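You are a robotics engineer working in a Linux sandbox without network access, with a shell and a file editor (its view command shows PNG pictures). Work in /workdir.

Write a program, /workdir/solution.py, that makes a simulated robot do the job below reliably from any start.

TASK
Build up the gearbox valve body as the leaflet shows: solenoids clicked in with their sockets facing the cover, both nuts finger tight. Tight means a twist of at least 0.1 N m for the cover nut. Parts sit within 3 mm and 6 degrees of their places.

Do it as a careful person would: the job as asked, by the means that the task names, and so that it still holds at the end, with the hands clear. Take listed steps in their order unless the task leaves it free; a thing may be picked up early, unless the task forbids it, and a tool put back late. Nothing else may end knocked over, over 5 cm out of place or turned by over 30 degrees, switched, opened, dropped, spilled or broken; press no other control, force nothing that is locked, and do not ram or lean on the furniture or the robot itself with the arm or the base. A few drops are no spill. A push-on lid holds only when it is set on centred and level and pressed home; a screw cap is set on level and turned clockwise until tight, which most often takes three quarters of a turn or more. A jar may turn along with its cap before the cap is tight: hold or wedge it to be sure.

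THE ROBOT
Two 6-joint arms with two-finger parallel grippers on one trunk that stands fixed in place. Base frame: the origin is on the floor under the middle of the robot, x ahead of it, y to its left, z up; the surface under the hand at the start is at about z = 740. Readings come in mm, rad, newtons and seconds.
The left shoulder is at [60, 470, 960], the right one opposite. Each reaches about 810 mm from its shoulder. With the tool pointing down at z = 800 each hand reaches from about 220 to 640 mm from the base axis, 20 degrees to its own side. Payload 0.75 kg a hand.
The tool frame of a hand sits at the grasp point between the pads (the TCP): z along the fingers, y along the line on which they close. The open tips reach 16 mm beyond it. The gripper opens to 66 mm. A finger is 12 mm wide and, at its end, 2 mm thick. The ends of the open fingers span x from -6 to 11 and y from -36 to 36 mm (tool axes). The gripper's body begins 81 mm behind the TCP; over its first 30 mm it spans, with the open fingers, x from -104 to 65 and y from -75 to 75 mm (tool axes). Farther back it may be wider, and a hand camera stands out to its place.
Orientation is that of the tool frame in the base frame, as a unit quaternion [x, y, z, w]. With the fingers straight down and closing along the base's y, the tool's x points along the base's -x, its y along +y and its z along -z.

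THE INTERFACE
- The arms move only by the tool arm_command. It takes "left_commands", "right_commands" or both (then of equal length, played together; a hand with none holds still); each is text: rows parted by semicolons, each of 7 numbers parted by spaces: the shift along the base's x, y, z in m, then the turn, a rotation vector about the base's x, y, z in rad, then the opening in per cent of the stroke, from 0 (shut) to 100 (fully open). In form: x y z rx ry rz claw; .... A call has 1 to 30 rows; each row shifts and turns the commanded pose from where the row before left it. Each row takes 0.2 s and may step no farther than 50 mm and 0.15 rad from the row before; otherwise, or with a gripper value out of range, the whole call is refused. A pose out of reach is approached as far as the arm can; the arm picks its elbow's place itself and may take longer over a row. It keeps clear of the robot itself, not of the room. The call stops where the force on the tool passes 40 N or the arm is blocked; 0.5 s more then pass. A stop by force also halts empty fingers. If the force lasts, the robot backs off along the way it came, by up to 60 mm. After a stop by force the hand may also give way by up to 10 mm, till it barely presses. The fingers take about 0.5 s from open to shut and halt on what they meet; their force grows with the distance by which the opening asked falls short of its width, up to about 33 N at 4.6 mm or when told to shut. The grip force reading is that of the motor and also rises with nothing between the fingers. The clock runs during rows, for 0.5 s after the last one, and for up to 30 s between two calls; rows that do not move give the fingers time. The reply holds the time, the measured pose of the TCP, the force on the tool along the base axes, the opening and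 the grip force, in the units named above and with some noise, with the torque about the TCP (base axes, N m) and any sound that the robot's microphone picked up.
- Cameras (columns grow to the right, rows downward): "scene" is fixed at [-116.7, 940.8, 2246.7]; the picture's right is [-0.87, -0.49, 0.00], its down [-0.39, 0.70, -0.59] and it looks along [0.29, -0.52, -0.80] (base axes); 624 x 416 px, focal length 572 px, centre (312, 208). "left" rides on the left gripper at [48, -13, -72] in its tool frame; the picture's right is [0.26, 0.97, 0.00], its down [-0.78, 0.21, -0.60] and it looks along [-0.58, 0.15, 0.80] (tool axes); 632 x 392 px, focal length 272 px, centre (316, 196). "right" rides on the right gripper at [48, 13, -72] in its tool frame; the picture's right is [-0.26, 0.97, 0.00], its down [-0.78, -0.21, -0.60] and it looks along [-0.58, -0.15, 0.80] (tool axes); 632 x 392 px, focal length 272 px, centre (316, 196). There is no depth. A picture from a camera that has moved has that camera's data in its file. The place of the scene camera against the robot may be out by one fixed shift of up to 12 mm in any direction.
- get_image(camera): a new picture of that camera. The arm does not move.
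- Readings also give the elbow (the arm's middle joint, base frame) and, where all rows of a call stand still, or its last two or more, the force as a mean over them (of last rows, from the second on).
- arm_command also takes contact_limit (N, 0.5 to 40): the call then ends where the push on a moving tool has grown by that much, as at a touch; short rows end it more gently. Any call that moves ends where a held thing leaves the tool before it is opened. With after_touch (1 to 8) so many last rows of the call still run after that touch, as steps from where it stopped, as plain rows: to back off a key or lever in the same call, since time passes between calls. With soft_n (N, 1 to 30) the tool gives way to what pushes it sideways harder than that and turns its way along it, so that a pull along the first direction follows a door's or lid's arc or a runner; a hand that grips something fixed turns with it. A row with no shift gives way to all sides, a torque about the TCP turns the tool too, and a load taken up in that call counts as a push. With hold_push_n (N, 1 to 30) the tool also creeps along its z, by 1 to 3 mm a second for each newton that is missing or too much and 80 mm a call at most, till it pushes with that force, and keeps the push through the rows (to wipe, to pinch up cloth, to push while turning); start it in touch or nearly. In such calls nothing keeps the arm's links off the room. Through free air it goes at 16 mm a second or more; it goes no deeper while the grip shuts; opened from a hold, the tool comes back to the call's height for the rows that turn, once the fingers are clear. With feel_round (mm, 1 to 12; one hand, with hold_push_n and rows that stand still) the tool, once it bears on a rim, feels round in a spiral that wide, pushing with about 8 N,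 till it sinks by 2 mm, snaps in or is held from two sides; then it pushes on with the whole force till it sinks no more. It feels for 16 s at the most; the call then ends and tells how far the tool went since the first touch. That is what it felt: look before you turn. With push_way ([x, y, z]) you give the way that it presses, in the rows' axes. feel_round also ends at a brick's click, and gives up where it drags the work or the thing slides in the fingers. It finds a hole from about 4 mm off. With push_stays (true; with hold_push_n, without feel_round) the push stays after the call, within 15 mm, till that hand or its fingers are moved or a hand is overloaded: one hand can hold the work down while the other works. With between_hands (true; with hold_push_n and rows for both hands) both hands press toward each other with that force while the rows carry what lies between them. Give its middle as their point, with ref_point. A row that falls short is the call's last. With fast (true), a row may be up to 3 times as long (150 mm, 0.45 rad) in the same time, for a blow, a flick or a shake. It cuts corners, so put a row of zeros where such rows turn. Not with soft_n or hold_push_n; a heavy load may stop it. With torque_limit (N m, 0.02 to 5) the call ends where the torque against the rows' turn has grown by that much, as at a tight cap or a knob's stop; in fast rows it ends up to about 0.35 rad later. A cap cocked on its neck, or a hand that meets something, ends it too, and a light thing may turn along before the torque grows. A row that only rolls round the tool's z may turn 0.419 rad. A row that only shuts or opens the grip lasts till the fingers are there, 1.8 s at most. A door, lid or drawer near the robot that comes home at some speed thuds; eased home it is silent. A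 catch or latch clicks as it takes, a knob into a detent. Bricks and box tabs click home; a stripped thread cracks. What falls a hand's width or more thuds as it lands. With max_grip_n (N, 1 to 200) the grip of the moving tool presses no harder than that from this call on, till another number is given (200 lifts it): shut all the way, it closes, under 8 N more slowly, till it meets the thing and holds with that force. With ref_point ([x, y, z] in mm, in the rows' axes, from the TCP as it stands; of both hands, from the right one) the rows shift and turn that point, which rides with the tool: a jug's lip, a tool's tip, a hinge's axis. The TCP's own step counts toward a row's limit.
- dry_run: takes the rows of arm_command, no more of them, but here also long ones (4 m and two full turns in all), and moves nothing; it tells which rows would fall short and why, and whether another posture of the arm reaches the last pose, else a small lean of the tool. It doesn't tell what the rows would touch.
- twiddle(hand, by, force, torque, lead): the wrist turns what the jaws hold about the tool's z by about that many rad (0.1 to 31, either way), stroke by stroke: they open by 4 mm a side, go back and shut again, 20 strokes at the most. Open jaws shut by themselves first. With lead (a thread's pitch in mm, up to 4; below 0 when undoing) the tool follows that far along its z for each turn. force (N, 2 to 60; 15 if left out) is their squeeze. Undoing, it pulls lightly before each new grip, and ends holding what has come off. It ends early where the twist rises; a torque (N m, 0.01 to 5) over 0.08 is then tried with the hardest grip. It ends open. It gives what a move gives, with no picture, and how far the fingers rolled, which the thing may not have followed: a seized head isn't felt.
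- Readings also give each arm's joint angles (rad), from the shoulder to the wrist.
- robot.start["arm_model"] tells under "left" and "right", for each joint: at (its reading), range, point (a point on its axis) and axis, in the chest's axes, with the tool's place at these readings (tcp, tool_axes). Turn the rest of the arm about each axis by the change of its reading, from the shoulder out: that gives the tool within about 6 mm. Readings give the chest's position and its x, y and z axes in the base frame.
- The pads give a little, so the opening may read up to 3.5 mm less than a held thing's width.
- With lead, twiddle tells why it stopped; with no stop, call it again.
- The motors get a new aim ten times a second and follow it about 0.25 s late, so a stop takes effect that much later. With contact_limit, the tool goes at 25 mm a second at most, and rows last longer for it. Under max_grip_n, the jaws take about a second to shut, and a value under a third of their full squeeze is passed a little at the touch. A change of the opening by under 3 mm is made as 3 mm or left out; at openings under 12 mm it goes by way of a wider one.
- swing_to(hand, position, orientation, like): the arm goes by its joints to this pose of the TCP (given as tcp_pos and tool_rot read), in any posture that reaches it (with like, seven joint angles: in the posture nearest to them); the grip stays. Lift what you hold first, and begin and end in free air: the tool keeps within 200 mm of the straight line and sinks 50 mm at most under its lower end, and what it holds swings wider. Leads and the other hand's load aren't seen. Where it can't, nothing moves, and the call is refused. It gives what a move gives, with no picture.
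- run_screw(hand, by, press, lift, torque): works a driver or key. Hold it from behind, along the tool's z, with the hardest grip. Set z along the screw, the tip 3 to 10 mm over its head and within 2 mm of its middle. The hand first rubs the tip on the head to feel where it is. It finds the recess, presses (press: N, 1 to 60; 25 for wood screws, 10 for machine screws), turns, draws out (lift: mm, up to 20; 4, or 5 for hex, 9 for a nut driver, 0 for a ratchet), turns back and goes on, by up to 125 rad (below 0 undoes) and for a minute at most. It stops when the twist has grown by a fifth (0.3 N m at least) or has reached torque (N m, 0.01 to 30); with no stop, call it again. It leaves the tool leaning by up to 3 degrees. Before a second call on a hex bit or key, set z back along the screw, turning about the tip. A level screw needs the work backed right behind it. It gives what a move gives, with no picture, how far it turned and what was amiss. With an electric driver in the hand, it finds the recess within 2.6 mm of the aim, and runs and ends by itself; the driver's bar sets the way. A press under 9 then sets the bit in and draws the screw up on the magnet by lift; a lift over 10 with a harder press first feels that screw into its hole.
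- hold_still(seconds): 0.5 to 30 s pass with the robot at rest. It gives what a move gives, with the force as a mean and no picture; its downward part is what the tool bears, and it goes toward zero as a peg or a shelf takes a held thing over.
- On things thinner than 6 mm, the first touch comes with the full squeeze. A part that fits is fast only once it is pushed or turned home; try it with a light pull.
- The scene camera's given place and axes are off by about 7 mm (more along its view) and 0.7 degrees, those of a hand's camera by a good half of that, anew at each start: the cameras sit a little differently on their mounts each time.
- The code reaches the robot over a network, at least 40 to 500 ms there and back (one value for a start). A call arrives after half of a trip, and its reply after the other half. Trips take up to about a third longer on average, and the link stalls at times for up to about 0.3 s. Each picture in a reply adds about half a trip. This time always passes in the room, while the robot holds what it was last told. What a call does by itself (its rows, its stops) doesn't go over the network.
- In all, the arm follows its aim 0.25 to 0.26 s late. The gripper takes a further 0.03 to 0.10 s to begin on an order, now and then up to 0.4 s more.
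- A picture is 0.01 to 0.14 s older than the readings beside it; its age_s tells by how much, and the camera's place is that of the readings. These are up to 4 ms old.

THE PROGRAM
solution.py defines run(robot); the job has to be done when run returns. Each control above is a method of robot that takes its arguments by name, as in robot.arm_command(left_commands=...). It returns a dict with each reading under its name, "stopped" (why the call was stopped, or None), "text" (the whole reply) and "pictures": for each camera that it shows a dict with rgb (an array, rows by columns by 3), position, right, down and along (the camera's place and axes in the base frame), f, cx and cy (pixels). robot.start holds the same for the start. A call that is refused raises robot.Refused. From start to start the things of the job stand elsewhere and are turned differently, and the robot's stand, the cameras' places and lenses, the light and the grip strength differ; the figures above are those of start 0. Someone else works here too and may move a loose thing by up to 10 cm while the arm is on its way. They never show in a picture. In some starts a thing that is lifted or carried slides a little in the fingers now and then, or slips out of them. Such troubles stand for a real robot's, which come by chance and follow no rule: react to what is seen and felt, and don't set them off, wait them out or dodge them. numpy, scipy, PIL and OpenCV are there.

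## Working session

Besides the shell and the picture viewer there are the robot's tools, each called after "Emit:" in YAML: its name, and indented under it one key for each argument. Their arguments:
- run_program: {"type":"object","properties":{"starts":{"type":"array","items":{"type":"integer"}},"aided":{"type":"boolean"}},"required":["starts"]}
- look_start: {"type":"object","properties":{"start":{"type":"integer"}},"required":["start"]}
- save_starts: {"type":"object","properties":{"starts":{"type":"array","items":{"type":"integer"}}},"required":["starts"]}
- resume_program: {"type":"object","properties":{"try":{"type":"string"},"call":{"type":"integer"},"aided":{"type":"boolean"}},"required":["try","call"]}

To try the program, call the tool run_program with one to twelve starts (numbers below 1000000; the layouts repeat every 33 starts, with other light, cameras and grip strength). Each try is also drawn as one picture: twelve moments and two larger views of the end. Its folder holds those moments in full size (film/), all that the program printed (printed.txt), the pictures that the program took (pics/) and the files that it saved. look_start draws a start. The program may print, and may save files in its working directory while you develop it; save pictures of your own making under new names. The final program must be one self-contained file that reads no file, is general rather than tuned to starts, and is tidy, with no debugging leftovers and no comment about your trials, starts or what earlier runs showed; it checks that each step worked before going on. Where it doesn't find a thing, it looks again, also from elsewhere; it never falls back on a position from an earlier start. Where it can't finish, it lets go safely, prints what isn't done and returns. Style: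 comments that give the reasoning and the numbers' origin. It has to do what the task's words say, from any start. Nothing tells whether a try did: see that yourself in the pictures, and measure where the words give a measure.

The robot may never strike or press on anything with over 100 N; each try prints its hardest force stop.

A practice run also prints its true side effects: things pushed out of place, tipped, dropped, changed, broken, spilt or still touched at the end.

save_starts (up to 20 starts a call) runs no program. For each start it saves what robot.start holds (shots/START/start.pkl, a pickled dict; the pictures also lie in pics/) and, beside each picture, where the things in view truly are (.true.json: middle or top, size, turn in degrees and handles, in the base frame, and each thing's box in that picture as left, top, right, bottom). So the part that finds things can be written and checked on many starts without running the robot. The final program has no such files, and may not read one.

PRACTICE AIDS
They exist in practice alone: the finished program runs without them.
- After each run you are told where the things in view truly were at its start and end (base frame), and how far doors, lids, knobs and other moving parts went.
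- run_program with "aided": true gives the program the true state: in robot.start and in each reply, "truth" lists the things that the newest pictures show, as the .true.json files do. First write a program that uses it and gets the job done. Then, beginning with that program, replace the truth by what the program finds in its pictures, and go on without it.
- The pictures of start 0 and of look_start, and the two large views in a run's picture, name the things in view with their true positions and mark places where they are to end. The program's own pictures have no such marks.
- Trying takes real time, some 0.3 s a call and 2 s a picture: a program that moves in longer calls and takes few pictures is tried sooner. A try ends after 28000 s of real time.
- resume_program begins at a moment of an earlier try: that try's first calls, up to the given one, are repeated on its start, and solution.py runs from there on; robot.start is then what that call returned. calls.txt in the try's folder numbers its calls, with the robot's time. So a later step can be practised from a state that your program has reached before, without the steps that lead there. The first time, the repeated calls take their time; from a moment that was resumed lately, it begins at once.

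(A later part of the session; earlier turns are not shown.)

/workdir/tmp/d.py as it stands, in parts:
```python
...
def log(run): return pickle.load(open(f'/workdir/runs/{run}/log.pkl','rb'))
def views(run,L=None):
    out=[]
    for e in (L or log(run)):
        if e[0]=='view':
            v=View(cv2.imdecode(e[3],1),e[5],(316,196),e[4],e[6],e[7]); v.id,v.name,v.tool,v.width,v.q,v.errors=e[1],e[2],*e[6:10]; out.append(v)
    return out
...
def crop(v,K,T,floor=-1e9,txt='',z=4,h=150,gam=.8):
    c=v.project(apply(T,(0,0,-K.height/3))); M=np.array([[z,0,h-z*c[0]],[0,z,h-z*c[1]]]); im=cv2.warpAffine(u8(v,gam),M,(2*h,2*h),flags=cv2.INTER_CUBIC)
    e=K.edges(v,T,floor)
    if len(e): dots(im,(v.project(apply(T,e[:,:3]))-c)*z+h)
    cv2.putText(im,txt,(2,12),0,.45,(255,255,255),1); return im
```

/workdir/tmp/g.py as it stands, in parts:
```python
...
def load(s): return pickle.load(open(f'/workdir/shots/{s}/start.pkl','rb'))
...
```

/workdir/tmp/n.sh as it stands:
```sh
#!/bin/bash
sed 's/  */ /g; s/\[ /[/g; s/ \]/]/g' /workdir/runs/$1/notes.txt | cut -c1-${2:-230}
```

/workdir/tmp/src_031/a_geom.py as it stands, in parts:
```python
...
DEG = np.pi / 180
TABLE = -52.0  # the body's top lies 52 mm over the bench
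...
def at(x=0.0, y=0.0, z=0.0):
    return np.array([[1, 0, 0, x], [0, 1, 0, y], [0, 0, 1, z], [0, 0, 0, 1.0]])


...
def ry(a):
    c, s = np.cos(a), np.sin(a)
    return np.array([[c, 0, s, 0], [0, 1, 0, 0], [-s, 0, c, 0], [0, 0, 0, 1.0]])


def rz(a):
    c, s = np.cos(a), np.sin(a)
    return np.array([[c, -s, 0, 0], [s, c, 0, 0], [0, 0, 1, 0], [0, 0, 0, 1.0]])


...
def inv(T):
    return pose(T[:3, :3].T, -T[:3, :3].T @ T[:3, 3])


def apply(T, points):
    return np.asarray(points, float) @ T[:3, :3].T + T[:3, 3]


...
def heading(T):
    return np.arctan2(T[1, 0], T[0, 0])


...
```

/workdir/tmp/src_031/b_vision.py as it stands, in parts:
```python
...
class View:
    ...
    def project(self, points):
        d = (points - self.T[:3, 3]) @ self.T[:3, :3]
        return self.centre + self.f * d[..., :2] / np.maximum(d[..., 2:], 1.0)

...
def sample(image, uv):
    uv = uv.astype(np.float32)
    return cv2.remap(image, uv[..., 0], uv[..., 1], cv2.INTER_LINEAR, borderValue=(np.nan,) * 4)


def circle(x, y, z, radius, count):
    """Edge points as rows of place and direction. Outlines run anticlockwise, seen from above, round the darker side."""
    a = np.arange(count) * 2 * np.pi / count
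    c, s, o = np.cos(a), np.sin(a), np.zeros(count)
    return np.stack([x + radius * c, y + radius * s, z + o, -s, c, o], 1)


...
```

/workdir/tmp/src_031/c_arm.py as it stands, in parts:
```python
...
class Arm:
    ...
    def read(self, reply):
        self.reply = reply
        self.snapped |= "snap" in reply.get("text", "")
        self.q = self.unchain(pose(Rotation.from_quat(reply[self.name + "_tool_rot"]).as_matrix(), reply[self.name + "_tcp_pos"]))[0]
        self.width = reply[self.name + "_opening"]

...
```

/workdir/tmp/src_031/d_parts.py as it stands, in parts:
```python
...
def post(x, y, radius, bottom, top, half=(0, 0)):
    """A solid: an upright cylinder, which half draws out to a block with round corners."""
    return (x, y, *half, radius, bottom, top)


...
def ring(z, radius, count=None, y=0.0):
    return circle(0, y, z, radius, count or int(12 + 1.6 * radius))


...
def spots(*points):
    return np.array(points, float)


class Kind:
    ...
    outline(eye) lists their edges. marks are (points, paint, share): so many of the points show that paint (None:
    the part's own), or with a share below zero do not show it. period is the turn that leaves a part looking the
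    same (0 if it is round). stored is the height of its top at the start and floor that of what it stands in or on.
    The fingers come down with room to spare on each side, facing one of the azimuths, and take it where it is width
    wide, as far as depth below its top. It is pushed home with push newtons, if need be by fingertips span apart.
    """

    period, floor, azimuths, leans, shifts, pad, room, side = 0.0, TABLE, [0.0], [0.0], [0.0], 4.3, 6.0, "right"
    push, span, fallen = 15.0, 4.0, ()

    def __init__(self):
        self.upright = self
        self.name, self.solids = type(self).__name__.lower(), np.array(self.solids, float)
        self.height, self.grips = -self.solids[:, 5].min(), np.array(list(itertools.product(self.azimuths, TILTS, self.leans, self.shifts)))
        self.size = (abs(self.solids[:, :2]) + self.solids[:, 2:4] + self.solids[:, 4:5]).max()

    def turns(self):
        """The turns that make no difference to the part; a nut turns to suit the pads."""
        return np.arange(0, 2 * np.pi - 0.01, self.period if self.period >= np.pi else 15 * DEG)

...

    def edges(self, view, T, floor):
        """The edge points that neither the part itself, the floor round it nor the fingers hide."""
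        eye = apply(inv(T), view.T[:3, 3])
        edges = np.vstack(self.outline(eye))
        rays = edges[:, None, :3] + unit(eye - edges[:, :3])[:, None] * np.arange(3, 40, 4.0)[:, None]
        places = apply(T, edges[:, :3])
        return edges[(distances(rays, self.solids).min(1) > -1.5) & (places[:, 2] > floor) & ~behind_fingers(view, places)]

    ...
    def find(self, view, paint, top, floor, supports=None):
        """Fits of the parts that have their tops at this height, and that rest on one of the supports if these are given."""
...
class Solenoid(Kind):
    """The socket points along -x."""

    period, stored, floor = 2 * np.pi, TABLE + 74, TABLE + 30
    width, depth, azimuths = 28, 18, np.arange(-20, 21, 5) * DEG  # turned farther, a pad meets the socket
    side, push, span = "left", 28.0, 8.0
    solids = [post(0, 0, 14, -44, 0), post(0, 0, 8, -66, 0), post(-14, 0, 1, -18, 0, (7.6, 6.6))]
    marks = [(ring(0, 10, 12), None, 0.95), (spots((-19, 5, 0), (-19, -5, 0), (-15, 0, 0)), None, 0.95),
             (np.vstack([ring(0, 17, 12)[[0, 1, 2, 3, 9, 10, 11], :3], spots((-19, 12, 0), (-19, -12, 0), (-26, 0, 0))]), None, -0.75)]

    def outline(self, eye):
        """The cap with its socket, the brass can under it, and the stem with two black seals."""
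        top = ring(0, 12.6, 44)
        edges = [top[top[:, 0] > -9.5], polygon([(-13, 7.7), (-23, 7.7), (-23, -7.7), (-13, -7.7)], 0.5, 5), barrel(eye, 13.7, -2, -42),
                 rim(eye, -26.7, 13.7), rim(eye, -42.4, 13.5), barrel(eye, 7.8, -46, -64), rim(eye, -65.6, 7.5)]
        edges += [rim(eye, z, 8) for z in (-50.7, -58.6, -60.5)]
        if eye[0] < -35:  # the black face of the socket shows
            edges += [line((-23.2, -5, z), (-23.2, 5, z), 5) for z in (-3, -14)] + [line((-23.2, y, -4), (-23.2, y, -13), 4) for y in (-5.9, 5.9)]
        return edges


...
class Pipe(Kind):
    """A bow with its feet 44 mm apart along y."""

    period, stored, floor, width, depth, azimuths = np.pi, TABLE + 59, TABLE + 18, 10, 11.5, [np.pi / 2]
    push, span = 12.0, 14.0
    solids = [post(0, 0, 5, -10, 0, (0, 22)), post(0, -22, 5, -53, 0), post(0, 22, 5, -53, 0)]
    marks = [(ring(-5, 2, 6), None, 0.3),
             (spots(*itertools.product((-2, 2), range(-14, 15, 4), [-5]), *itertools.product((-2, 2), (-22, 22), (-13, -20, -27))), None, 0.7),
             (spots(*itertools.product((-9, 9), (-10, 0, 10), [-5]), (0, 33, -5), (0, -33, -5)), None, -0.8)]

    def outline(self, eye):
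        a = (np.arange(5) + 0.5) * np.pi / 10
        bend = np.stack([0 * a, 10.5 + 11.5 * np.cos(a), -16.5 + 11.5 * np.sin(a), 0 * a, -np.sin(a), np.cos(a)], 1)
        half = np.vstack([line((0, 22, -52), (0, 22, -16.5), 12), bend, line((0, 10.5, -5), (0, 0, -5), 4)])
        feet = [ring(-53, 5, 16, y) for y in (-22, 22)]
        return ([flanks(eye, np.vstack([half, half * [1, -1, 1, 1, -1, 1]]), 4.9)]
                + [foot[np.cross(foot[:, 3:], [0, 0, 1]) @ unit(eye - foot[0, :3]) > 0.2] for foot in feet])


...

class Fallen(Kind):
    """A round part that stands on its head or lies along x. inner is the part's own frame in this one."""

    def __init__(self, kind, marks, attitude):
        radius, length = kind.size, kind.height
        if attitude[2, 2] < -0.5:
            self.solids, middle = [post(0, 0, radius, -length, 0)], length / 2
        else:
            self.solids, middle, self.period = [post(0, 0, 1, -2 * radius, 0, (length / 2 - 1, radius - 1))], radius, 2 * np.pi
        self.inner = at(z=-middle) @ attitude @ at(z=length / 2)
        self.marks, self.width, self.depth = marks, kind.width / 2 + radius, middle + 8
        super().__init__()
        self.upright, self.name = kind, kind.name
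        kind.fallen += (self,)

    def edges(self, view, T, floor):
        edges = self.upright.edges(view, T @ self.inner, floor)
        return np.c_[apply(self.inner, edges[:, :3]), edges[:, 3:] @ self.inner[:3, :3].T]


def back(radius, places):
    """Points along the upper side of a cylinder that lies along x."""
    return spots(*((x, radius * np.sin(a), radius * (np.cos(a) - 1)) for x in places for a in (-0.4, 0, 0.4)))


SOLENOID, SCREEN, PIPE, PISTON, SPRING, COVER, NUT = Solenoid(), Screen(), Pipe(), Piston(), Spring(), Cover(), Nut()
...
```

```bash
cd /workdir/tmp; cat > k8.py <<'E'
from d import *
run,a,b,hand=sys.argv[1],int(sys.argv[2]),int(sys.argv[3]),sys.argv[4]
L=log(run)
C={e[1]:e for e in L if e[0]=='call'}
for n in range(a,b):
    r=C[n][4]
    if hand+'_opening' in r:
        rows=np.array([[float(x) for x in s.split()] for s in C[n][3].get(hand+'_commands','0 0 0 0 0 0 0').split(';')])
        print(n,C[n][2][:5],len(rows),(rows[:,:3].sum(0)*1000).round(1),rows[:,5].sum().round(2),'|',r[hand+'_tcp_pos'],r[hand+'_opening'],r[hand+'_wrist_force'],r[hand+'_joint angles'],(r['stopped'] or '')[:50],[l for l in r['text'].split('\n') if 'heard' in l])
    else: print(n,'look')
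E
OMP_NUM_THREADS=1 python3 k8.py 031_start36 770 828 left; ./n.sh 031_start36 | grep -n -A30 "^nut" | tail -75 | head -32
```

```text
770 arm_c 1 [ 5.4 -5.6 28.4] 0.0 | [454.6, 29.0, 857.4] 28.1 [0.0, -0.7, -2.8] [0.81, 0.908, 0.0, 0.805, 0.093, 1.321, 2.621]  []
771 arm_c 1 [ -7.1   3.5 -27.5] -0.0 | [453.5, 30.2, 853.3] 28.1 [0.3, -1.0, 0.6] [0.81, 0.911, 0.0, 0.813, 0.093, 1.318, 2.621]  []
772 arm_c 1 [0. 0. 0.] 0.0 | [453.8, 31.0, 852.0] 12.2 [2.0, -2.0, 3.6] [0.81, 0.911, 0.0, 0.817, 0.091, 1.316, 2.621]  []
773 arm_c 30 [0. 0. 0.] -5.19 | [452.6, 29.7, 851.2] 12.1 [-1.0, 0.1, 0.4] [0.813, 0.909, 0.0, 0.82, 0.093, 1.311, -2.615]  []
774 arm_c 1 [0. 0. 0.] 0.0 | [452.5, 30.0, 850.8] 28.1 [1.0, -1.4, 1.2] [0.813, 0.911, 0.0, 0.82, 0.091, 1.311, -2.615]  []
775 arm_c 2 [ 5.3 -3.8 31.3] 0.01 | [454.7, 27.5, 866.3] 28.1 [7.0, -7.8, -0.7] [0.812, 0.894, 0.0, 0.805, 0.094, 1.325, -2.615]  []
776 arm_c 14 [0. 0. 0.] 5.14 | [455.6, 28.3, 867.2] 28.1 [6.4, -7.5, -1.0] [0.808, 0.894, 0.0, 0.801, 0.098, 1.326, 2.608]  []
777 arm_c 3 [ -4.3   2.7 -32.2] -0.0 | [453.3, 31.7, 851.8] 28.1 [-1.9, 1.3, 1.4] [0.808, 0.906, 0.0, 0.827, 0.096, 1.311, 2.62]  []
778 arm_c 1 [ 2.6 -3.6  5.2] -0.0 | [455.1, 29.5, 853.8] 28.1 [-5.2, 5.2, -0.2] [0.808, 0.908, 0.0, 0.819, 0.094, 1.307, 2.616]  []
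779 arm_c 1 [-4.5  4.  -6.3] -0.0 | [452.6, 31.8, 847.6] 28.1 [1.8, -1.8, 0.5] [0.81, 0.911, 0.0, 0.831, 0.093, 1.306, 2.615]  []
780 arm_c 1 [ 4.  -6.5 27.5] 0.0 | [453.6, 27.6, 856.8] 28.1 [6.5, -6.5, -1.6] [0.812, 0.906, 0.0, 0.812, 0.099, 1.312, 2.618]  []
781 arm_c 1 [ -2.1   8.5 -27.8] 0.0 | [451.8, 30.6, 850.0] 28.1 [0.3, -0.4, 1.5] [0.812, 0.908, 0.0, 0.831, 0.098, 1.307, 2.616]  []
782 arm_c 1 [ 4.3 -4.   6.3] 0.0 | [454.8, 28.9, 851.8] 28.1 [-5.3, 6.1, 0.1] [0.81, 0.915, 0.0, 0.812, 0.098, 1.309, 2.616]  []
783 arm_c 1 [-4.1  0.3 14.6] -0.01 | [452.7, 31.3, 851.2] 28.1 [5.3, -6.8, -0.6] [0.81, 0.909, 0.0, 0.824, 0.096, 1.312, 2.616]  []
784 arm_c 1 [0. 0. 0.] 0.0 | [453.4, 31.6, 851.1] 12.1 [5.7, -5.9, -0.3] [0.808, 0.909, 0.0, 0.824, 0.094, 1.312, 2.618]  []
785 arm_c 30 [0. 0. 0.] -5.17 | [453.0, 29.9, 853.0] 12.1 [5.0, -5.6, -3.6] [0.812, 0.901, 0.0, 0.833, 0.093, 1.3, -2.613]  []
786 arm_c 1 [0. 0. 0.] 0.0 | [451.4, 31.7, 852.7] 28.1 [2.4, -2.4, -1.6] [0.812, 0.902, 0.0, 0.831, 0.093, 1.314, -2.618]  []
787 arm_c 2 [-0.5 -1.3 -8.7] 0.01 | [452.5, 29.5, 859.9] 28.1 [-6.0, 6.2, -0.4] [0.812, 0.902, 0.0, 0.806, 0.094, 1.33, -2.616]  []
788 arm_c 14 [0. 0. 0.] 5.17 | [452.2, 29.1, 857.2] 28.1 [-1.9, 3.3, -0.2] [0.812, 0.908, 0.0, 0.805, 0.098, 1.332, 2.611]  []
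789 arm_c 3 [ -0.6   2.5 -12.1] 0.0 | [452.3, 29.4, 852.5] 28.1 [0.3, -0.3, 1.6] [0.812, 0.913, 0.0, 0.813, 0.096, 1.318, 2.618]  []
790 arm_c 1 [ 2.3  1.9 -0.8] 0.0 | [453.0, 29.9, 850.8] 28.1 [1.0, -0.6, 1.8] [0.812, 0.915, 0.0, 0.815, 0.094, 1.314, 2.62]  []
791 arm_c 1 [0. 0. 0.] 0.0 | [454.0, 30.2, 850.9] 12.2 [-2.2, 0.7, 1.5] [0.81, 0.915, 0.0, 0.815, 0.094, 1.312, 2.62]  []
792 arm_c 30 [0. 0. 0.] -5.18 | [453.7, 29.6, 849.4] 12.0 [1.3, -1.8, -0.9] [0.81, 0.909, 0.0, 0.829, 0.094, 1.297, -2.613]  []
793 arm_c 1 [0. 0. 0.] 0.0 | [453.3, 31.3, 848.5] 28.1 [0.7, -0.1, 2.2] [0.81, 0.911, 0.0, 0.829, 0.089, 1.306, -2.615]  []
794 arm_c 2 [ 0.7 -2.5 11.1] 0.01 | [453.6, 30.1, 856.9] 28.1 [-5.4, 6.8, -0.7] [0.81, 0.915, 0.0, 0.794, 0.094, 1.339, -2.611]  []
795 arm_c 14 [0. 0. 0.] 5.17 | [453.4, 31.1, 851.2] 28.1 [2.1, -2.6, 0.3] [0.808, 0.916, 0.0, 0.808, 0.096, 1.325, 2.613]  []
796 arm_c 3 [ -3.3   0.  -12. ] -0.0 | [452.7, 31.0, 847.5] 28.1 [2.1, -1.7, 1.4] [0.81, 0.915, 0.0, 0.824, 0.098, 1.309, 2.616]  []
797 arm_c 1 [ 5.  -5.5 26.5] -0.0 | [453.4, 28.6, 852.3] 28.1 [1.7, -2.5, -1.3] [0.812, 0.909, 0.0, 0.819, 0.096, 1.307, 2.62]  []
798 arm_c 1 [ -3.    9.  -26.9] 0.0 | [451.5, 31.4, 848.5] 28.1 [-0.7, 0.8, 0.1] [0.812, 0.911, 0.0, 0.829, 0.094, 1.309, 2.618]  []
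799 arm_c 1 [ 4.5 -4.4  6. ] 0.0 | [453.7, 29.8, 848.8] 28.1 [-3.1, 3.1, 0.8] [0.812, 0.913, 0.0, 0.826, 0.093, 1.3, 2.618]  []
800 arm_c 1 [0. 0. 0.] 0.0 | [454.1, 29.5, 848.8] 12.0 [-3.3, 3.3, 0.2] [0.812, 0.913, 0.0, 0.826, 0.093, 1.297, 2.618]  []
801 arm_c 30 [0. 0. 0.] -5.17 | [454.1, 29.3, 847.5] 12.0 [-5.1, 5.1, 0.4] [0.81, 0.923, 0.0, 0.81, 0.094, 1.312, -2.604]  []
802 arm_c 1 [0. 0. 0.] 0.0 | [454.1, 29.3, 847.5] 28.1 [-4.5, 5.0, -0.5] [0.81, 0.923, 0.0, 0.808, 0.094, 1.312, -2.615]  []
803 arm_c 2 [ 0.8 -1.  25.9] 0.02 | [457.0, 29.0, 861.8] 28.1 [8.2, -8.2, 0.1] [0.808, 0.904, 0.0, 0.798, 0.093, 1.323, -2.602]  []
804 arm_c 14 [0. 0. 0.] 5.13 | [456.8, 29.5, 865.5] 28.1 [-1.3, 1.2, -2.1] [0.808, 0.899, 0.0, 0.794, 0.093, 1.332, 2.615]  []
805 arm_c 3 [ -6.1   1.2 -32. ] -0.0 | [455.3, 29.6, 848.9] 28.1 [1.2, -0.8, 2.1] [0.808, 0.92, 0.0, 0.81, 0.098, 1.309, 2.618]  []
806 arm_c 1 [-1.1  1.9 -0.4] -0.0 | [453.7, 31.5, 845.8] 28.1 [1.1, -2.6, 1.4] [0.81, 0.922, 0.0, 0.819, 0.093, 1.311, 2.621]  []
807 arm_c 1 [ 3.6 -6.6 26.8] -0.0 | [454.9, 28.1, 854.8] 28.1 [1.8, -2.7, -1.5] [0.812, 0.918, 0.0, 0.794, 0.093, 1.325, 2.621]  []
808 arm_c 1 [ -5.5   5.7 -28.3] -0.0 | [451.3, 29.9, 846.5] 28.1 [1.0, -1.0, 0.6] [0.812, 0.92, 0.0, 0.819, 0.098, 1.312, 2.616]  []
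809 arm_c 1 [ 7.3 -1.3  6.3] 0.01 | [454.5, 28.8, 848.8] 28.1 [-4.4, 5.4, -0.1] [0.812, 0.92, 0.0, 0.812, 0.091, 1.307, 2.621]  []
810 arm_c 1 [-5.   3.4 -5.3] -0.0 | [451.1, 31.7, 841.5] 27.9 [2.2, -2.7, 3.6] [0.812, 0.923, 0.0, 0.827, 0.096, 1.306, 2.62]  []
811 arm_c 1 [ 7.5 -5.9 29. ] -0.0 | [454.6, 30.2, 854.1] 28.1 [2.4, -2.2, -1.7] [0.81, 0.904, 0.0, 0.824, 0.089, 1.304, 2.615]  []
812 arm_c 1 [ -5.4  -0.5 -22.8] -0.0 | [455.0, 27.9, 850.9] 28.1 [-6.2, 6.9, -0.2] [0.81, 0.922, 0.0, 0.801, 0.094, 1.312, 2.616]  []
813 arm_c 1 [-4.4  4.7 -6.4] -0.0 | [451.0, 30.7, 843.5] 28.1 [-0.8, 0.4, 0.5] [0.813, 0.923, 0.0, 0.82, 0.094, 1.312, 2.62]  []
814 arm_c 1 [ 8.7 -4.6 28.1] 0.01 | [455.1, 27.7, 853.3] 28.1 [0.9, -1.4, -3.1] [0.81, 0.92, 0.0, 0.796, 0.098, 1.319, 2.616]  []
815 arm_c 1 [ -6.5   6.9 -27.8] -0.0 | [451.6, 32.5, 843.8] 28.1 [2.8, -3.2, 1.3] [0.81, 0.923, 0.0, 0.82, 0.096, 1.318, 2.615]  []
816 arm_c 1 [ 4.6 -8.9 28. ] -0.0 | [454.3, 29.0, 852.6] 28.1 [4.0, -4.1, -1.3] [0.81, 0.913, 0.0, 0.81, 0.096, 1.312, 2.616]  []
817 arm_c 1 [0. 0. 0.] 0.0 | [455.4, 27.0, 856.6] 12.0 [7.0, -6.4, -0.2] [0.812, 0.908, 0.0, 0.81, 0.096, 1.306, 2.618]  []
818 arm_c 30 [0. 0. 0.] -5.13 | [455.3, 26.5, 857.8] 0.0 [-1.4, -0.3, -0.6] [0.812, 0.899, 0.0, 0.824, 0.094, 1.293, -0.859] stopped in row 21 (left hand): the held thing left []
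819 arm_c 1 [0. 0. 0.] 0.0 | [455.0, 26.1, 857.8] 28.1 [2.4, -2.9, -0.1] [0.812, 0.899, 0.0, 0.822, 0.098, 1.293, -0.86]  []
820 arm_c 2 [3.2 0.5 9.6] -0.01 | [456.3, 25.4, 872.9] 28.1 [-6.0, 6.5, 0.6] [0.812, 0.895, 0.0, 0.778, 0.094, 1.339, -0.862]  []
821 arm_c 9 [0. 0. 0.] 3.44 | [457.6, 26.1, 873.0] 28.1 [-6.3, 6.6, 0.1] [0.81, 0.96, 0.0, 0.651, 0.093, 1.449, 2.62]  []
822 arm_c 3 [ -1.4   1.7 -12. ] -0.0 | [458.4, 26.0, 865.1] 28.1 [0.4, -0.4, 0.9] [0.808, 0.967, 0.0, 0.665, 0.096, 1.429, 2.621]  []
823 arm_c 1 [-4.3 -0.  -8.5] -0.01 | [455.8, 27.3, 855.5] 28.1 [1.5, -1.2, 1.9] [0.81, 0.972, 0.0, 0.686, 0.098, 1.417, 2.618]  []
824 arm_c 1 [-1.1  0.9 -3.8] -0.0 | [453.7, 29.2, 847.0] 28.1 [3.5, -3.3, 1.0] [0.81, 0.974, 0.0, 0.71, 0.096, 1.403, 2.615]  []
825 arm_c 1 [ 2.5 -2.7 20.3] 0.0 | [453.5, 29.4, 849.8] 28.1 [0.2, -0.7, -2.3] [0.81, 0.969, 0.0, 0.71, 0.096, 1.407, 2.616]  []
826 arm_c 1 [ 0.1 -0.2 -1. ] 0.0 | [453.8, 28.8, 851.5] 28.1 [-0.3, 0.7, -2.3] [0.81, 0.969, 0.0, 0.705, 0.096, 1.41, 2.616]  []
827 arm_c 1 [-0.   0.1 -1.8] 0.0 | [455.0, 27.5, 850.5] 28.1 [7.0, -7.7, -1.0] [0.81, 0.97, 0.0, 0.705, 0.096, 1.4, 2.616]  []
399- set down [1.03 1.2 -0.34 0.38 -0.55 0.18]
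400:nut brass left [-34.2 113.1] [0. 0. 0. 0.] 0.03 -120.0 -30.0 call 659 
401- pick 662 47 0.92 0.92 [0.7 1.27 0.41 0. -0. 0.46]
402- at [0.77 -0.38 0.37 -0.1 0.26 0.23]
403- width 12.0 [0.92 -0.08 0.1 0.01 0.21 0.23]
404- body 54 0.72 [-0.42 0.17 -0.09 0.04 0.05 -0.02]
405- hold 669 39 0.81 [0.02 -0.08 -0.11 -0. -0.19 0.05] 43 0.9 [-0.37 0.02 0.53 -0.01 -3.31 0.15]
406- over 0 [0.58 0.06 -0.1 0.09 0.1 -0.08] 483.26
407- on [-0.04 -0.19 -1.07] 0.0 [-0.8 1.3 8.9] [0.1, 0.19, 0.0] 12.0
408- forth [2. -0.41 -1.13] -2.6 [6.6 -3.6 0.5] [0.07, 0.05, -0.02] 12.0
409- pull [0.69 -0.2 3.93] -2.6 [8.2 -6.6 -19.9] [-0.2, -0.24, 0.03] 12.1
410- open [0.71 -0.41 0.61] 2.63 [0.4 -1.2 1.7] [0.05, 0.09, 0.02] 28.1
411- shut [1.03 -0.12 0.15] 2.63 [2.3 -0.9 9.9] [0.13, 0.15, -0.07] 12.0
412- open [0.25 0.01 -0.23] 2.62 [0.1 -0.5 1.8] [0.04, 0.07, 0.0] 28.1
413- shut [0.67 0.08 -0.32] 2.63 [0.8 0.8 3.4] [0.15, 0.08, -0.01] 12.0
414- open [-0.13 -0.01 0.7] 2.62 [1. -0.9 1.7] [0.06, 0.05, 0.0] 28.1
415- shut [0.28 0.42 0.04] 2.62 [-1.5 1.4 2.7] [-0.04, -0.11, -0.04] 12.1
416- open [0.11 -0.35 1.2] 2.62 [1.9 -0.7 1.5] [0.0, 0.12, 0.0] 28.1
417- shut [0.55 0.09 0.76] 2.62 [1.3 -1.3 4.] [0.14, 0.1, -0.01] 12.0
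418- open [0.28 -0.56 1.04] 2.62 [0.4 -1.6 1.8] [0.04, 0.08, -0.01] 28.1
419- shut [0.74 -0.21 0.51] 2.62 [0.7 -0.4 5.] [0.16, 0.11, -0.02] 12.0
420- open [0.62 -0.46 -0.04] 2.62 [0.4 1.1 0.7] [0.06, 0.03, -0.02] 28.1
421- shut [0.95 -0.5 -0.1] 2.62 [-0.1 0.2 3.3] [0.08, 0.12, -0.01] 12.0
422- open [0.7 -1.42 0.68] 2.62 [0.5 -0.4 1.4] [0.1, 0.05, 0.0] 28.1
423- shut [1.6 -1.73 0.57] 2.62 [-3.3 2.5 1.] [0.09, 0.15, -0.02] 12.0
424- #719 t=1086.3 arm_command stopped in row 24 (left hand): the torque grew by the amount asked; the commanded pose is now the measured one ['stopped in row 24 (left hand): the torque grew by the amount asked; the commanded pose is 
425- tight? -1.43 [0.02, -0.07, 0.21] 12.5 12.0
426- body 71 0.89 [0.12 0.5 -0.18 0.02 0.02 0.03]
427- misfit 724 48 0.94 [0.94] [0.05 0.42 0.09 0.11 0.25 19.24] 1.17
428:nut brass right stop [-165. 80.] [0. 40. 0. 0.] 12.49 0.0 90.0 call 724 
429- pick 729 40 0.95 0.95 [0.42 0.08 -0.7 -0.01 0.01 4.67]
430- at [0.46 -0.73 -0.85 -0.1 -0.08 0.]
```

```bash
cd /workdir/src; python3 - <<'E'
import re
def sub(f,a,b,n=1):
    s=open(f).read(); assert s.count(a)>=1,(f,a); assert n==0 or s.count(a)==n,(f,a,s.count(a)); open(f,'w').write(s.replace(a,b))
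# parts
sub('d_parts.py',"""    push, span, fallen = 15.0, 4.0, ()
""","""    push, span, fallen, inner, stands = 15.0, 4.0, (), np.eye(4), True
""")
sub('d_parts.py',"""        self.size = (abs(self.solids[:, :2]) + self.solids[:, 2:4] + self.solids[:, 4:5]).max()
""","""        self.size = (abs(self.solids[:, :2]) + self.solids[:, 2:4] + self.solids[:, 4:5]).max()
        self.radius = self.solids[:, 4].max()
        self.points = np.vstack([circle(x + i * dx, y + j * dy, z, radius, 12)[:, :3] for x, y, dx, dy, radius, *ends in self.solids
                                 for i, j, z in itertools.product((-1, 1), (-1, 1), ends)])
""")
sub('d_parts.py',"""    side, push, span = "left", 28.0, 8.0
""","""    side, push, span, stands = "left", 28.0, 8.0, False
""")
sub('d_parts.py',"""    push, span = 12.0, 14.0
""","""    push, span, stands = 12.0, 14.0, False
""")
s=open('d_parts.py').read()
a=s.index('class Fallen(Kind):'); b=s.index('    def edges(self, view, T, floor):\n        edges = self.upright')
s=s[:a]+'''class Fallen(Kind):
    """A part that stands on its head or lies along x, where it is taken at x = grasp. inner is its own frame in this one."""

    def __init__(self, kind, marks, attitude, grasp=0.0):
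        points = apply(attitude, kind.points)
        middle, (length, breadth, height) = (points.max(0) + points.min(0)) / 2, np.ptp(points, axis=0)
        if attitude[2, 2] < -0.5:
            self.solids = [post(0, 0, kind.radius, -height, 0)]
        else:
            self.solids, self.period = [post(0, 0, 1, -height, 0, (length / 2 - 1, breadth / 2 - 1))], 2 * np.pi
        self.inner = at(z=-height / 2) @ at(*-middle) @ attitude
        self.marks, self.grasp, self.width, self.depth = marks, grasp, breadth, height / 2 + 8
        super().__init__()
        self.upright, self.name = kind, kind.name
        kind.fallen += (self,)

'''+s[b:]
s=s.replace('''def back(radius, places):
    """Points along the upper side of a cylinder that lies along x."""
    return spots(*((x, radius * np.sin(a), radius * (np.cos(a) - 1)) for x in places for a in (-0.4, 0, 0.4)))
''','''def back(radius, places, y=0.0):
    """Points along the upper side of a cylinder that lies along x."""
    return spots(*((x, y + radius * np.sin(a), radius * (np.cos(a) - 1)) for x in places for a in (-0.4, 0, 0.4)))
''')
s+='''Fallen(PIPE, [(ring(-4, 23.5, 24), None, 0.4), (np.vstack([back(5, (-22, -12, -2, 8), y) for y in (-22, 22)]), None, 0.6),
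              (spots(*itertools.product((-24, -10, 4), (-8, 8), [-6])), None, -0.8)], ry(np.pi / 2), 5.0)
# A solenoid rolls until its socket rests on the bench, 17 degrees below the level. It is taken across socket and cap.
for way in (-1, 1):
    Fallen(SOLENOID, [(ring(-2, 2.5, 6), "brass", 0.5), (back(14, (11, 17, 23, 29), 4.9 * way), None, 0.9),
                      (spots(*itertools.product((19, 24, 29), [-14 * way], [-12])), None, 0.9),
                      (spots(*itertools.product((19, 24, 29), [26 * way], [-14]), *itertools.product((-8, -14), (-5, 0, 5), [-4])), None, -0.7)],
           ry(np.pi / 2) @ rz(107 * DEG * way), 24.0)
'''
open('d_parts.py','w').write(s)
E
cd ../tmp; cat > k9.py <<'E'
from d import *
for k in (SOLENOID,PIPE,PISTON,NUT,SPRING,SCREEN):
    for s in k.fallen: print(k.name,s.width,s.height,s.size,s.solids.round(1),apply(s.inner,[(0,0,0),(0,0,-k.height),(-22,0,-9)]).round(1).tolist())
E
OMP_NUM_THREADS=1 python3 k9.py; ./n.sh 031_start34 200 | sed -n 95,111p
```

```text
solenoid 37.20138695175016 27.28236181398659 33.0 [[  0.    0.   32.   17.6   1.  -27.3   0. ]] [[33.0, -5.0, -13.6], [-33.0, -5.0, -13.6], [24.0, 16.1, -20.1]]
solenoid 37.20138695175015 27.28236181398659 33.0 [[  0.    0.   32.   17.6   1.  -27.3   0. ]] [[33.0, 5.0, -13.6], [-33.0, 5.0, -13.6], [24.0, -16.1, -20.1]]
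pipe 54.0 10.000000000000004 27.0 [[  0.    0.   25.5  26.    1.  -10.    0. ]] [[26.5, 0.0, -5.0], [-26.5, 0.0, -5.0], [17.5, 0.0, 17.0]]
piston 30.000000000000004 24.000000000000007 15.0 [[  0.   0.   0.   0.  15. -24.   0.]] [[0.0, -0.0, -24.0], [0.0, 0.0, -0.0], [-22.0, -0.0, -15.0]]
piston 30.0 30.0 15.0 [[  0.   0.  11.  14.   1. -30.   0.]] [[12.0, 0.0, -15.0], [-12.0, 0.0, -15.0], [3.0, 0.0, 7.0]]
nut 17.0 13.000000000000004 8.5 [[  0.    0.    0.    0.    8.5 -13.    0. ]] [[0.0, -0.0, -13.0], [0.0, -0.0, -0.0], [-22.0, -0.0, -4.0]]
nut 17.0 17.465039890528068 8.5 [[  0.    0.    6.4   7.5   1.  -17.5   0. ]] [[6.5, 0.0, -10.0], [-6.4, 0.0, -8.4], [0.3, 0.0, 12.9]]
spring 18.0 18.0 16.0 [[  0.   0.  15.   8.   1. -18.   0.]] [[16.0, 0.0, -9.0], [-16.0, 0.0, -9.0], [7.0, 0.0, 13.0]]
screen 14.0 14.000000000000004 20.0 [[  0.   0.  19.   6.   1. -14.   0.]] [[20.0, 0.0, -7.0], [-20.0, 0.0, -7.0], [11.0, 0.0, 15.0]]
solenoid yellow left [49.9 63.] [-10. 15. 0. 0.] 2.6 0.0 0.0 call 167 
 pick 169 55 0.57 0.57 [-1.91 -1. 0.53 -0.04 0.05 0.51]
 pick 169 53 0.55 0.52 [-2.14 -1.3 1.01 -0.05 0.1 0.12]
 pick 169 55 0.57 0.5 [-2. -1.04 0.67 -0.04 0.06 0.56]
 at [-0.43 0.82 0.94 -0.15 0.19 0.13]
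 width 26.5 [-0.5 0.11 0.76 -0.02 0.1 0.14]
 slide 0.0 12.0 0.0 [-0.89 0.79 11.62] [0.3 0.4 -5.2]
 slide 11.62 23.62 0.0 [-1.11 0.8 22.72] [0.5 -0.2 -4.4]
 slide 22.72 25.33 0.0 [-1.01 0.94 24.81] [0.5 0.5 -4.9]
 #178 t=307.5 arm_command stopped in row 7 (left hand): the held thing left the tool; the commanded pose is now the measured one ['stopped in row 7 (left hand): the held thing left the tool; the comma
ASTRAY it slipped out of the fingers
 body 49 1.0 [-0.24 -0.41 -0.3 -0.1 -0.05 0.07]
 misfit 181 25 0.22 [0.03 0.05 0.09] [-1.26 -0.65 20.01 0.21 1.71 3.34] 5.8
 body 13 0.65 [0. -0.54 0.32 0.04 0.02 0.03]
 misfit 183 27 0.23 [0.03 0.09 0.07] [0.78 0.42 15.11 -0.54 1.6 6.19] 1.03
search left [] 1
search left [] 1
```

```bash
cd /workdir/src; sed -i 's/z, radius, 12)\[:, :3\] for x, y, dx, dy/z, radius, 24)[:, :3] for x, y, dx, dy/' d_parts.py; cd ../tmp; cat > k10.py <<'E'
from d import *
L=log('031_start34')
V=[v for v in views('',L) if 183<v.id<260]
ims=[]
for v in V:
    for i,s in enumerate(SOLENOID.fallen):
        for f in s.find(v,'yellow',TABLE+s.height,TABLE):
            print(v.id,v.name,i,f.T[:3,3].round(1),round(heading(f.T)/DEG),round(f.share,2),round(f.quality,2))
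            if f.quality>0.15: ims.append(crop(v,s,f.T,TABLE,f'{v.id} {i} {f.quality:.2f}',z=3))
ims=ims[:12]
while len(ims)%4: ims.append(0*ims[0])
cv2.imwrite('o.png',np.vstack([np.hstack(ims[i:i+4]) for i in range(0,len(ims),4)])[...,::-1])
E
OMP_NUM_THREADS=1 python3 k10.py
```

```text
185 left 0 [-156.6  251.7  -24. ] -113 0.28 0.17
185 left 1 [-152.6  226.   -24.4] 121 0.76 0.73
185 left 1 [-172.1  258.4  -23.8] -57 0.32 0.16
187 left 0 [-160.8  220.9  -23.9] 121 0.68 0.0
187 left 1 [-152.7  225.7  -23.9] 121 0.79 0.79
193 left 0 [-157.6  256.7  -24.2] -116 0.23 0.13
193 left 1 [-152.2  226.7  -24. ] 121 0.86 0.86
193 left 1 [-174.1  264.   -23.5] -73 0.3 0.0
195 left 0 [-156.   222.9  -24.3] 113 0.41 0.16
195 left 0 [-175.7  259.7  -22.2] -58 0.25 0.09
195 left 1 [-153.1  224.6  -24.2] 122 0.8 0.77
195 left 1 [-187.9  254.   -24. ] -23 0.16 0.09
201 left 0 [-164.9  258.8  -23.3] -74 0.52 0.02
201 left 0 [-163.7  259.4  -24.3] -74 0.49 0.0
201 left 1 [-151.2  226.9  -24.2] 121 0.7 0.7
201 left 1 [-158.   259.1  -23.8] -108 0.26 0.13
203 left 0 [-151.   226.9  -23.6] 126 0.51 0.34
203 left 1 [-151.6  226.9  -23.7] 122 0.82 0.82
203 left 1 [-158.6  260.4  -24.4] -109 0.29 0.2
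209 left 0 [-163.3  258.8  -23.6] -76 0.31 0.0
209 left 1 [-152.   226.7  -23.7] 121 0.71 0.66
209 left 1 [-173.8  258.8  -23.9] -55 0.3 0.19
211 left 0 [-155.4  225.7  -22.8] 118 0.46 0.19
211 left 1 [-152.3  226.6  -24.2] 121 0.74 0.74
211 left 1 [-163.   259.2  -24.8] -102 0.22 0.0
221 left 0 [-157.5  251.3  -24. ] -115 0.33 0.25
221 left 1 [-153.2  225.   -24. ] 121 0.85 0.85
221 left 1 [-172.6  265.4  -24.4] -67 0.2 0.12
223 left 0 [-155.5  223.7  -24.4] 113 0.38 0.11
223 left 0 [-162.   268.8  -24. ] -102 0.18 0.04
223 left 1 [-152.5  225.   -24.5] 122 0.86 0.86
233 left 0 [-153.6  225.5  -23.8] 121 0.56 0.34
233 left 0 [-153.5  255.6  -23.8] -122 0.31 0.01
233 left 1 [-151.1  227.1  -24.3] 123 0.77 0.77
233 left 1 [-159.7  261.   -24.1] -107 0.29 0.1
235 left 0 [-161.6  221.1  -23.6] 113 0.53 0.0
235 left 1 [-151.6  226.1  -23.7] 121 0.77 0.77
237 left 0 [101.8 -21.  -24. ] 25 0.33 0.32
237 left 0 [ 94.   10.4 -23.4] -45 0.24 0.19
237 left 1 [108.  -23.9 -24. ] 23 0.41 0.36
237 left 1 [ 80.7   2.9 -24.2] -15 0.34 0.29
239 left 0 [ 65.4 -30.7 -23.4] 78 0.28 0.1
239 left 0 [ 70.9  15.2 -23.4] -91 0.19 0.12
239 left 1 [ 67.1 -32.4 -23.6] 83 0.36 0.0
239 left 1 [ 69.4  11.7 -24.1] -81 0.25 0.19
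245 left 0 [-161.8  256.7  -24.9] -83 0.35 0.35
245 left 1 [-149.4  227.1  -24. ] 121 0.78 0.78
245 left 1 [-177.7  257.3  -23.8] -43 0.31 0.16
247 left 0 [-151.7  225.4  -23.3] 116 0.36 0.16
247 left 1 [-151.3  227.1  -24.2] 122 0.82 0.82
247 left 1 [-169.7  260.5  -23.2] -59 0.35 0.11
259 left 0 [-153.3  215.9  -24.6] 110 0.35 0.21
259 left 0 [-157.1  256.2  -22.1] -101 0.23 0.0
259 left 1 [-152.2  222.4  -23.8] 122 0.78 0.78
259 left 1 [-176.6  255.5  -23.8] -47 0.19 0.14
```

View /workdir/tmp/o.png

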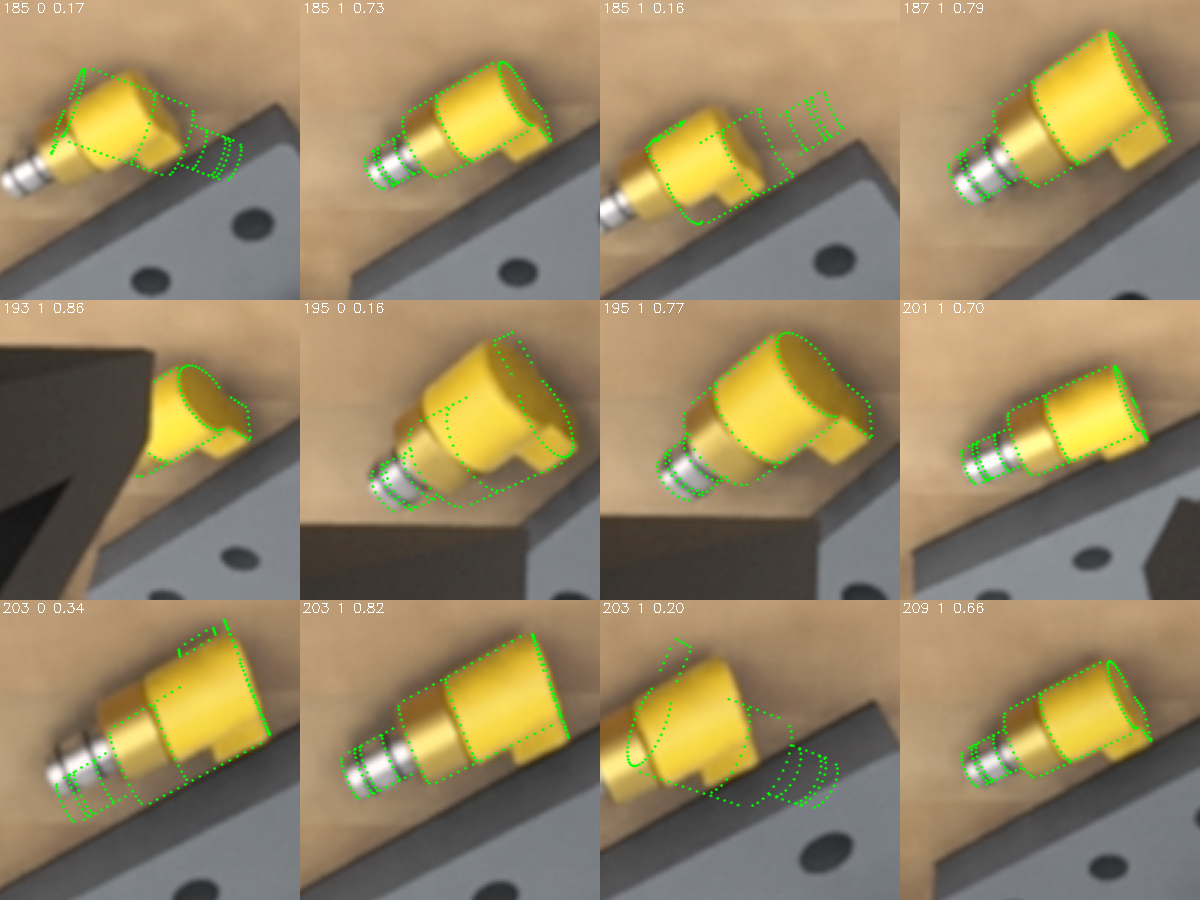

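```bash
cd /workdir; python3 - <<'E'
import json,glob,numpy as np
for s in (0,5,7,12):
    T={}
    for f in glob.glob(f'shots/{s}/pics/*.true.json'):
        d=json.load(open(f))
        for t in (d if isinstance(d,list) else d.get('things',[])): T[(t.get('name') or t.get('what'),tuple(t.get('middle',t.get('top'))))]=t
    if s==0: print(list(T.values())[0])
    for (n,m),t in T.items():
        if 'holder' in n:
            a=np.radians(t.get('turn',t.get('turned',t.get('turn_deg',0)))); R=np.array([[np.cos(a),-np.sin(a)],[np.sin(a),np.cos(a)]])
            print(s,n,{k:v for k,v in t.items() if k!='box'})
            for (n2,m2),t2 in T.items():
                p=(np.array(m2[:2])-m[:2])@R
                if abs(p).max()<90 and n2!=n: print('    ',n2,p.round(1))
E
```

```text
Traceback (most recent call last):
  File "<stdin>", line 6, in <module>
TypeError: 'NoneType' object is not iterable
```

```bash
cd /workdir; ls shots/0/pics; head -c 900 shots/0/pics/000_scene.true.json; python3 - <<'E'
import json,glob,numpy as np
d=json.load(open('shots/0/pics/000_scene.true.json'))
print(type(d))
for t in (d if isinstance(d,list) else list(d.values())[0]):
    if 'holder' in str(t) : print(t)
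E
```

```text
000_left.json
000_left.png
000_left.true.json
000_right.json
000_right.png
000_right.true.json
000_scene.json
000_scene.png
000_scene.true.json
{"time_s": 0.0, "things": [{"name": "accumulator piston", "centre": [607.0, -87.0, 752.0], "size": [30.0, 30.0, 24.0], "yaw": -97.0, "tilt": 0, "foot_top_z": [740.0, 764.0], "box": [272, 178, 281, 189]}, {"name": "coil spring", "centre": [381.0, -180.0, 762.0], "size": [18.0, 18.0, 32.0], "yaw": -59.0, "tilt": 0, "foot_top_z": [746.0, 778.0], "box": [346, 183, 351, 191]}, {"name": "accumulator piston", "centre": [589.0, -137.0, 752.0], "size": [30.0, 30.0, 24.0], "yaw": -99.0, "tilt": 0, "foot_top_z": [740.0, 764.0]}, {"name": "coil spring", "centre": [408.0, -223.0, 762.0], "size": [18.0, 18.0, 32.0], "yaw": -59.0, "tilt": 0, "foot_top_z": [746.0, 778.0], "box": [345, 172, 350, 180]}, {"name": "accumulator piston", "centre": [580.0, -229.0, 752.0], "size": [30.0, 30.0, 24.0], "yaw": -61.0, "tilt": 0, "foot_top_z": [740.0, 764.0], "box": [300, 154, 309, 165]}, {"name": "coil spring", "ce<class 'dict'>Traceback (most recent call last):
  File "<stdin>", line 4, in <module>
TypeError: 'float' object is not iterable
```

```bash
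cd /workdir; python3 - <<'E'
import json,glob,numpy as np
for s in (0,7,12):
    T={}
    for f in glob.glob(f'shots/{s}/pics/*.true.json'):
        for t in json.load(open(f))['things']: T[t['name'],tuple(t.get('centre',(0,0,0)))]=t
    if s==0: print(set(n for n,_ in T))
    for (n,m),t in T.items():
        if 'holder' in n:
            a=np.radians(t['yaw']); R=np.array([[np.cos(a),-np.sin(a)],[np.sin(a),np.cos(a)]])
            print(s,{k:v for k,v in t.items() if k!='box'})
            for (n2,m2),t2 in T.items():
                p=(np.array(m2[:2])-m[:2])@R
                if abs(p).max()<90 and n2!=n: print('    ',n2,p.round(1))
E
```

```text
{'feed pipe', 'shift solenoid', 'accumulator piston', 'coil spring', 'accumulator cover', 'oil screen'}
```

```bash
cd /workdir/tmp; cat > k11.py <<'E'
from d import *
ims=[]
for run in ('031_start34','031_start39'):
    L=log(run); b=[e for e in L if e[0]=='bench'][0][1]; V=views('',L)
    for names,z,hand in ((('solenoid',),-22,'left'),(('spring','screen','pipe'),-34,'right')):
        P=[(k,T) for k,p,T,f in b if k in names]
        ref=[T for k,T in P if k in('solenoid','pipe')][0]
        if hand=='right':
            s=np.array([T[:2,3] for k,T in P if k=='spring']); d=np.linalg.svd(s-s.mean(0))[2][0]; d*=np.sign(d[1]); F=at(*s.mean(0),z)@rz(np.arctan2(d[1],d[0])-np.pi/2)
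        else: F=at(*np.mean([T[:2,3] for k,T in P],0),z)@rz(np.mean([heading(T) for k,T in P]))
        print(run,[(k,apply(inv(F),T[:3,3])[:2].round(1).tolist(),round(heading(inv(F)@T)/DEG)) for k,T in P])
        c=[v for v in V if v.name==hand and v.id<62 and v.id>(16 if hand=='left' else 40)]
        g=np.stack(np.meshgrid(np.arange(100,-100,-.5),np.arange(100,-100,-.5),[0],indexing='ij'),-1)[:,:,0]
        v=min(c,key=lambda v:np.linalg.norm(v.project(F[:3,3])-[316,80]))
        im=np.nan_to_num(sample(v.rgb,v.project(apply(F,g)))).clip(0,255).astype(np.uint8)
        for k in range(0,400,20): im[k,::4]=255; im[::4,k]=255
        im[200,:]=(0,255,0); im[:,200]=(0,255,0)
        ims.append(im)
cv2.imwrite('o.png',cv2.resize(np.vstack([np.hstack(ims[:2]),np.hstack(ims[2:])]),None,fx=1.3,fy=1.3)[...,::-1])
E
OMP_NUM_THREADS=1 python3 k11.py
```

```text
031_start34 [('solenoid', [31.9, -50.0], 0), ('solenoid', [33.0, -0.5], 0), ('solenoid', [-32.4, -49.7], -1), ('solenoid', [31.4, 50.5], 1), ('solenoid', [-31.9, -0.2], 0), ('solenoid', [-32.0, 49.9], 0)]
031_start34 [('pipe', [-49.6, -43.1], 0), ('spring', [-0.1, -50.2], -29), ('screen', [-51.2, 64.8], -29), ('screen', [-52.6, 23.5], -29), ('spring', [0.2, -0.3], -29), ('spring', [-0.1, 50.4], -29)]
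031_start39 [('solenoid', [31.7, -50.6], -1), ('solenoid', [32.1, 0.1], 0), ('solenoid', [-32.5, -49.6], 0), ('solenoid', [-32.1, 50.1], 1), ('solenoid', [-31.7, -0.3], -1), ('solenoid', [32.5, 50.3], 1)]
031_start39 [('screen', [-51.2, 24.4], -4), ('pipe', [-49.6, -41.7], 0), ('spring', [0.1, -49.9], -4), ('spring', [-0.2, -0.0], -4), ('screen', [-49.7, 64.7], -4), ('spring', [0.1, 49.9], -4)]
```

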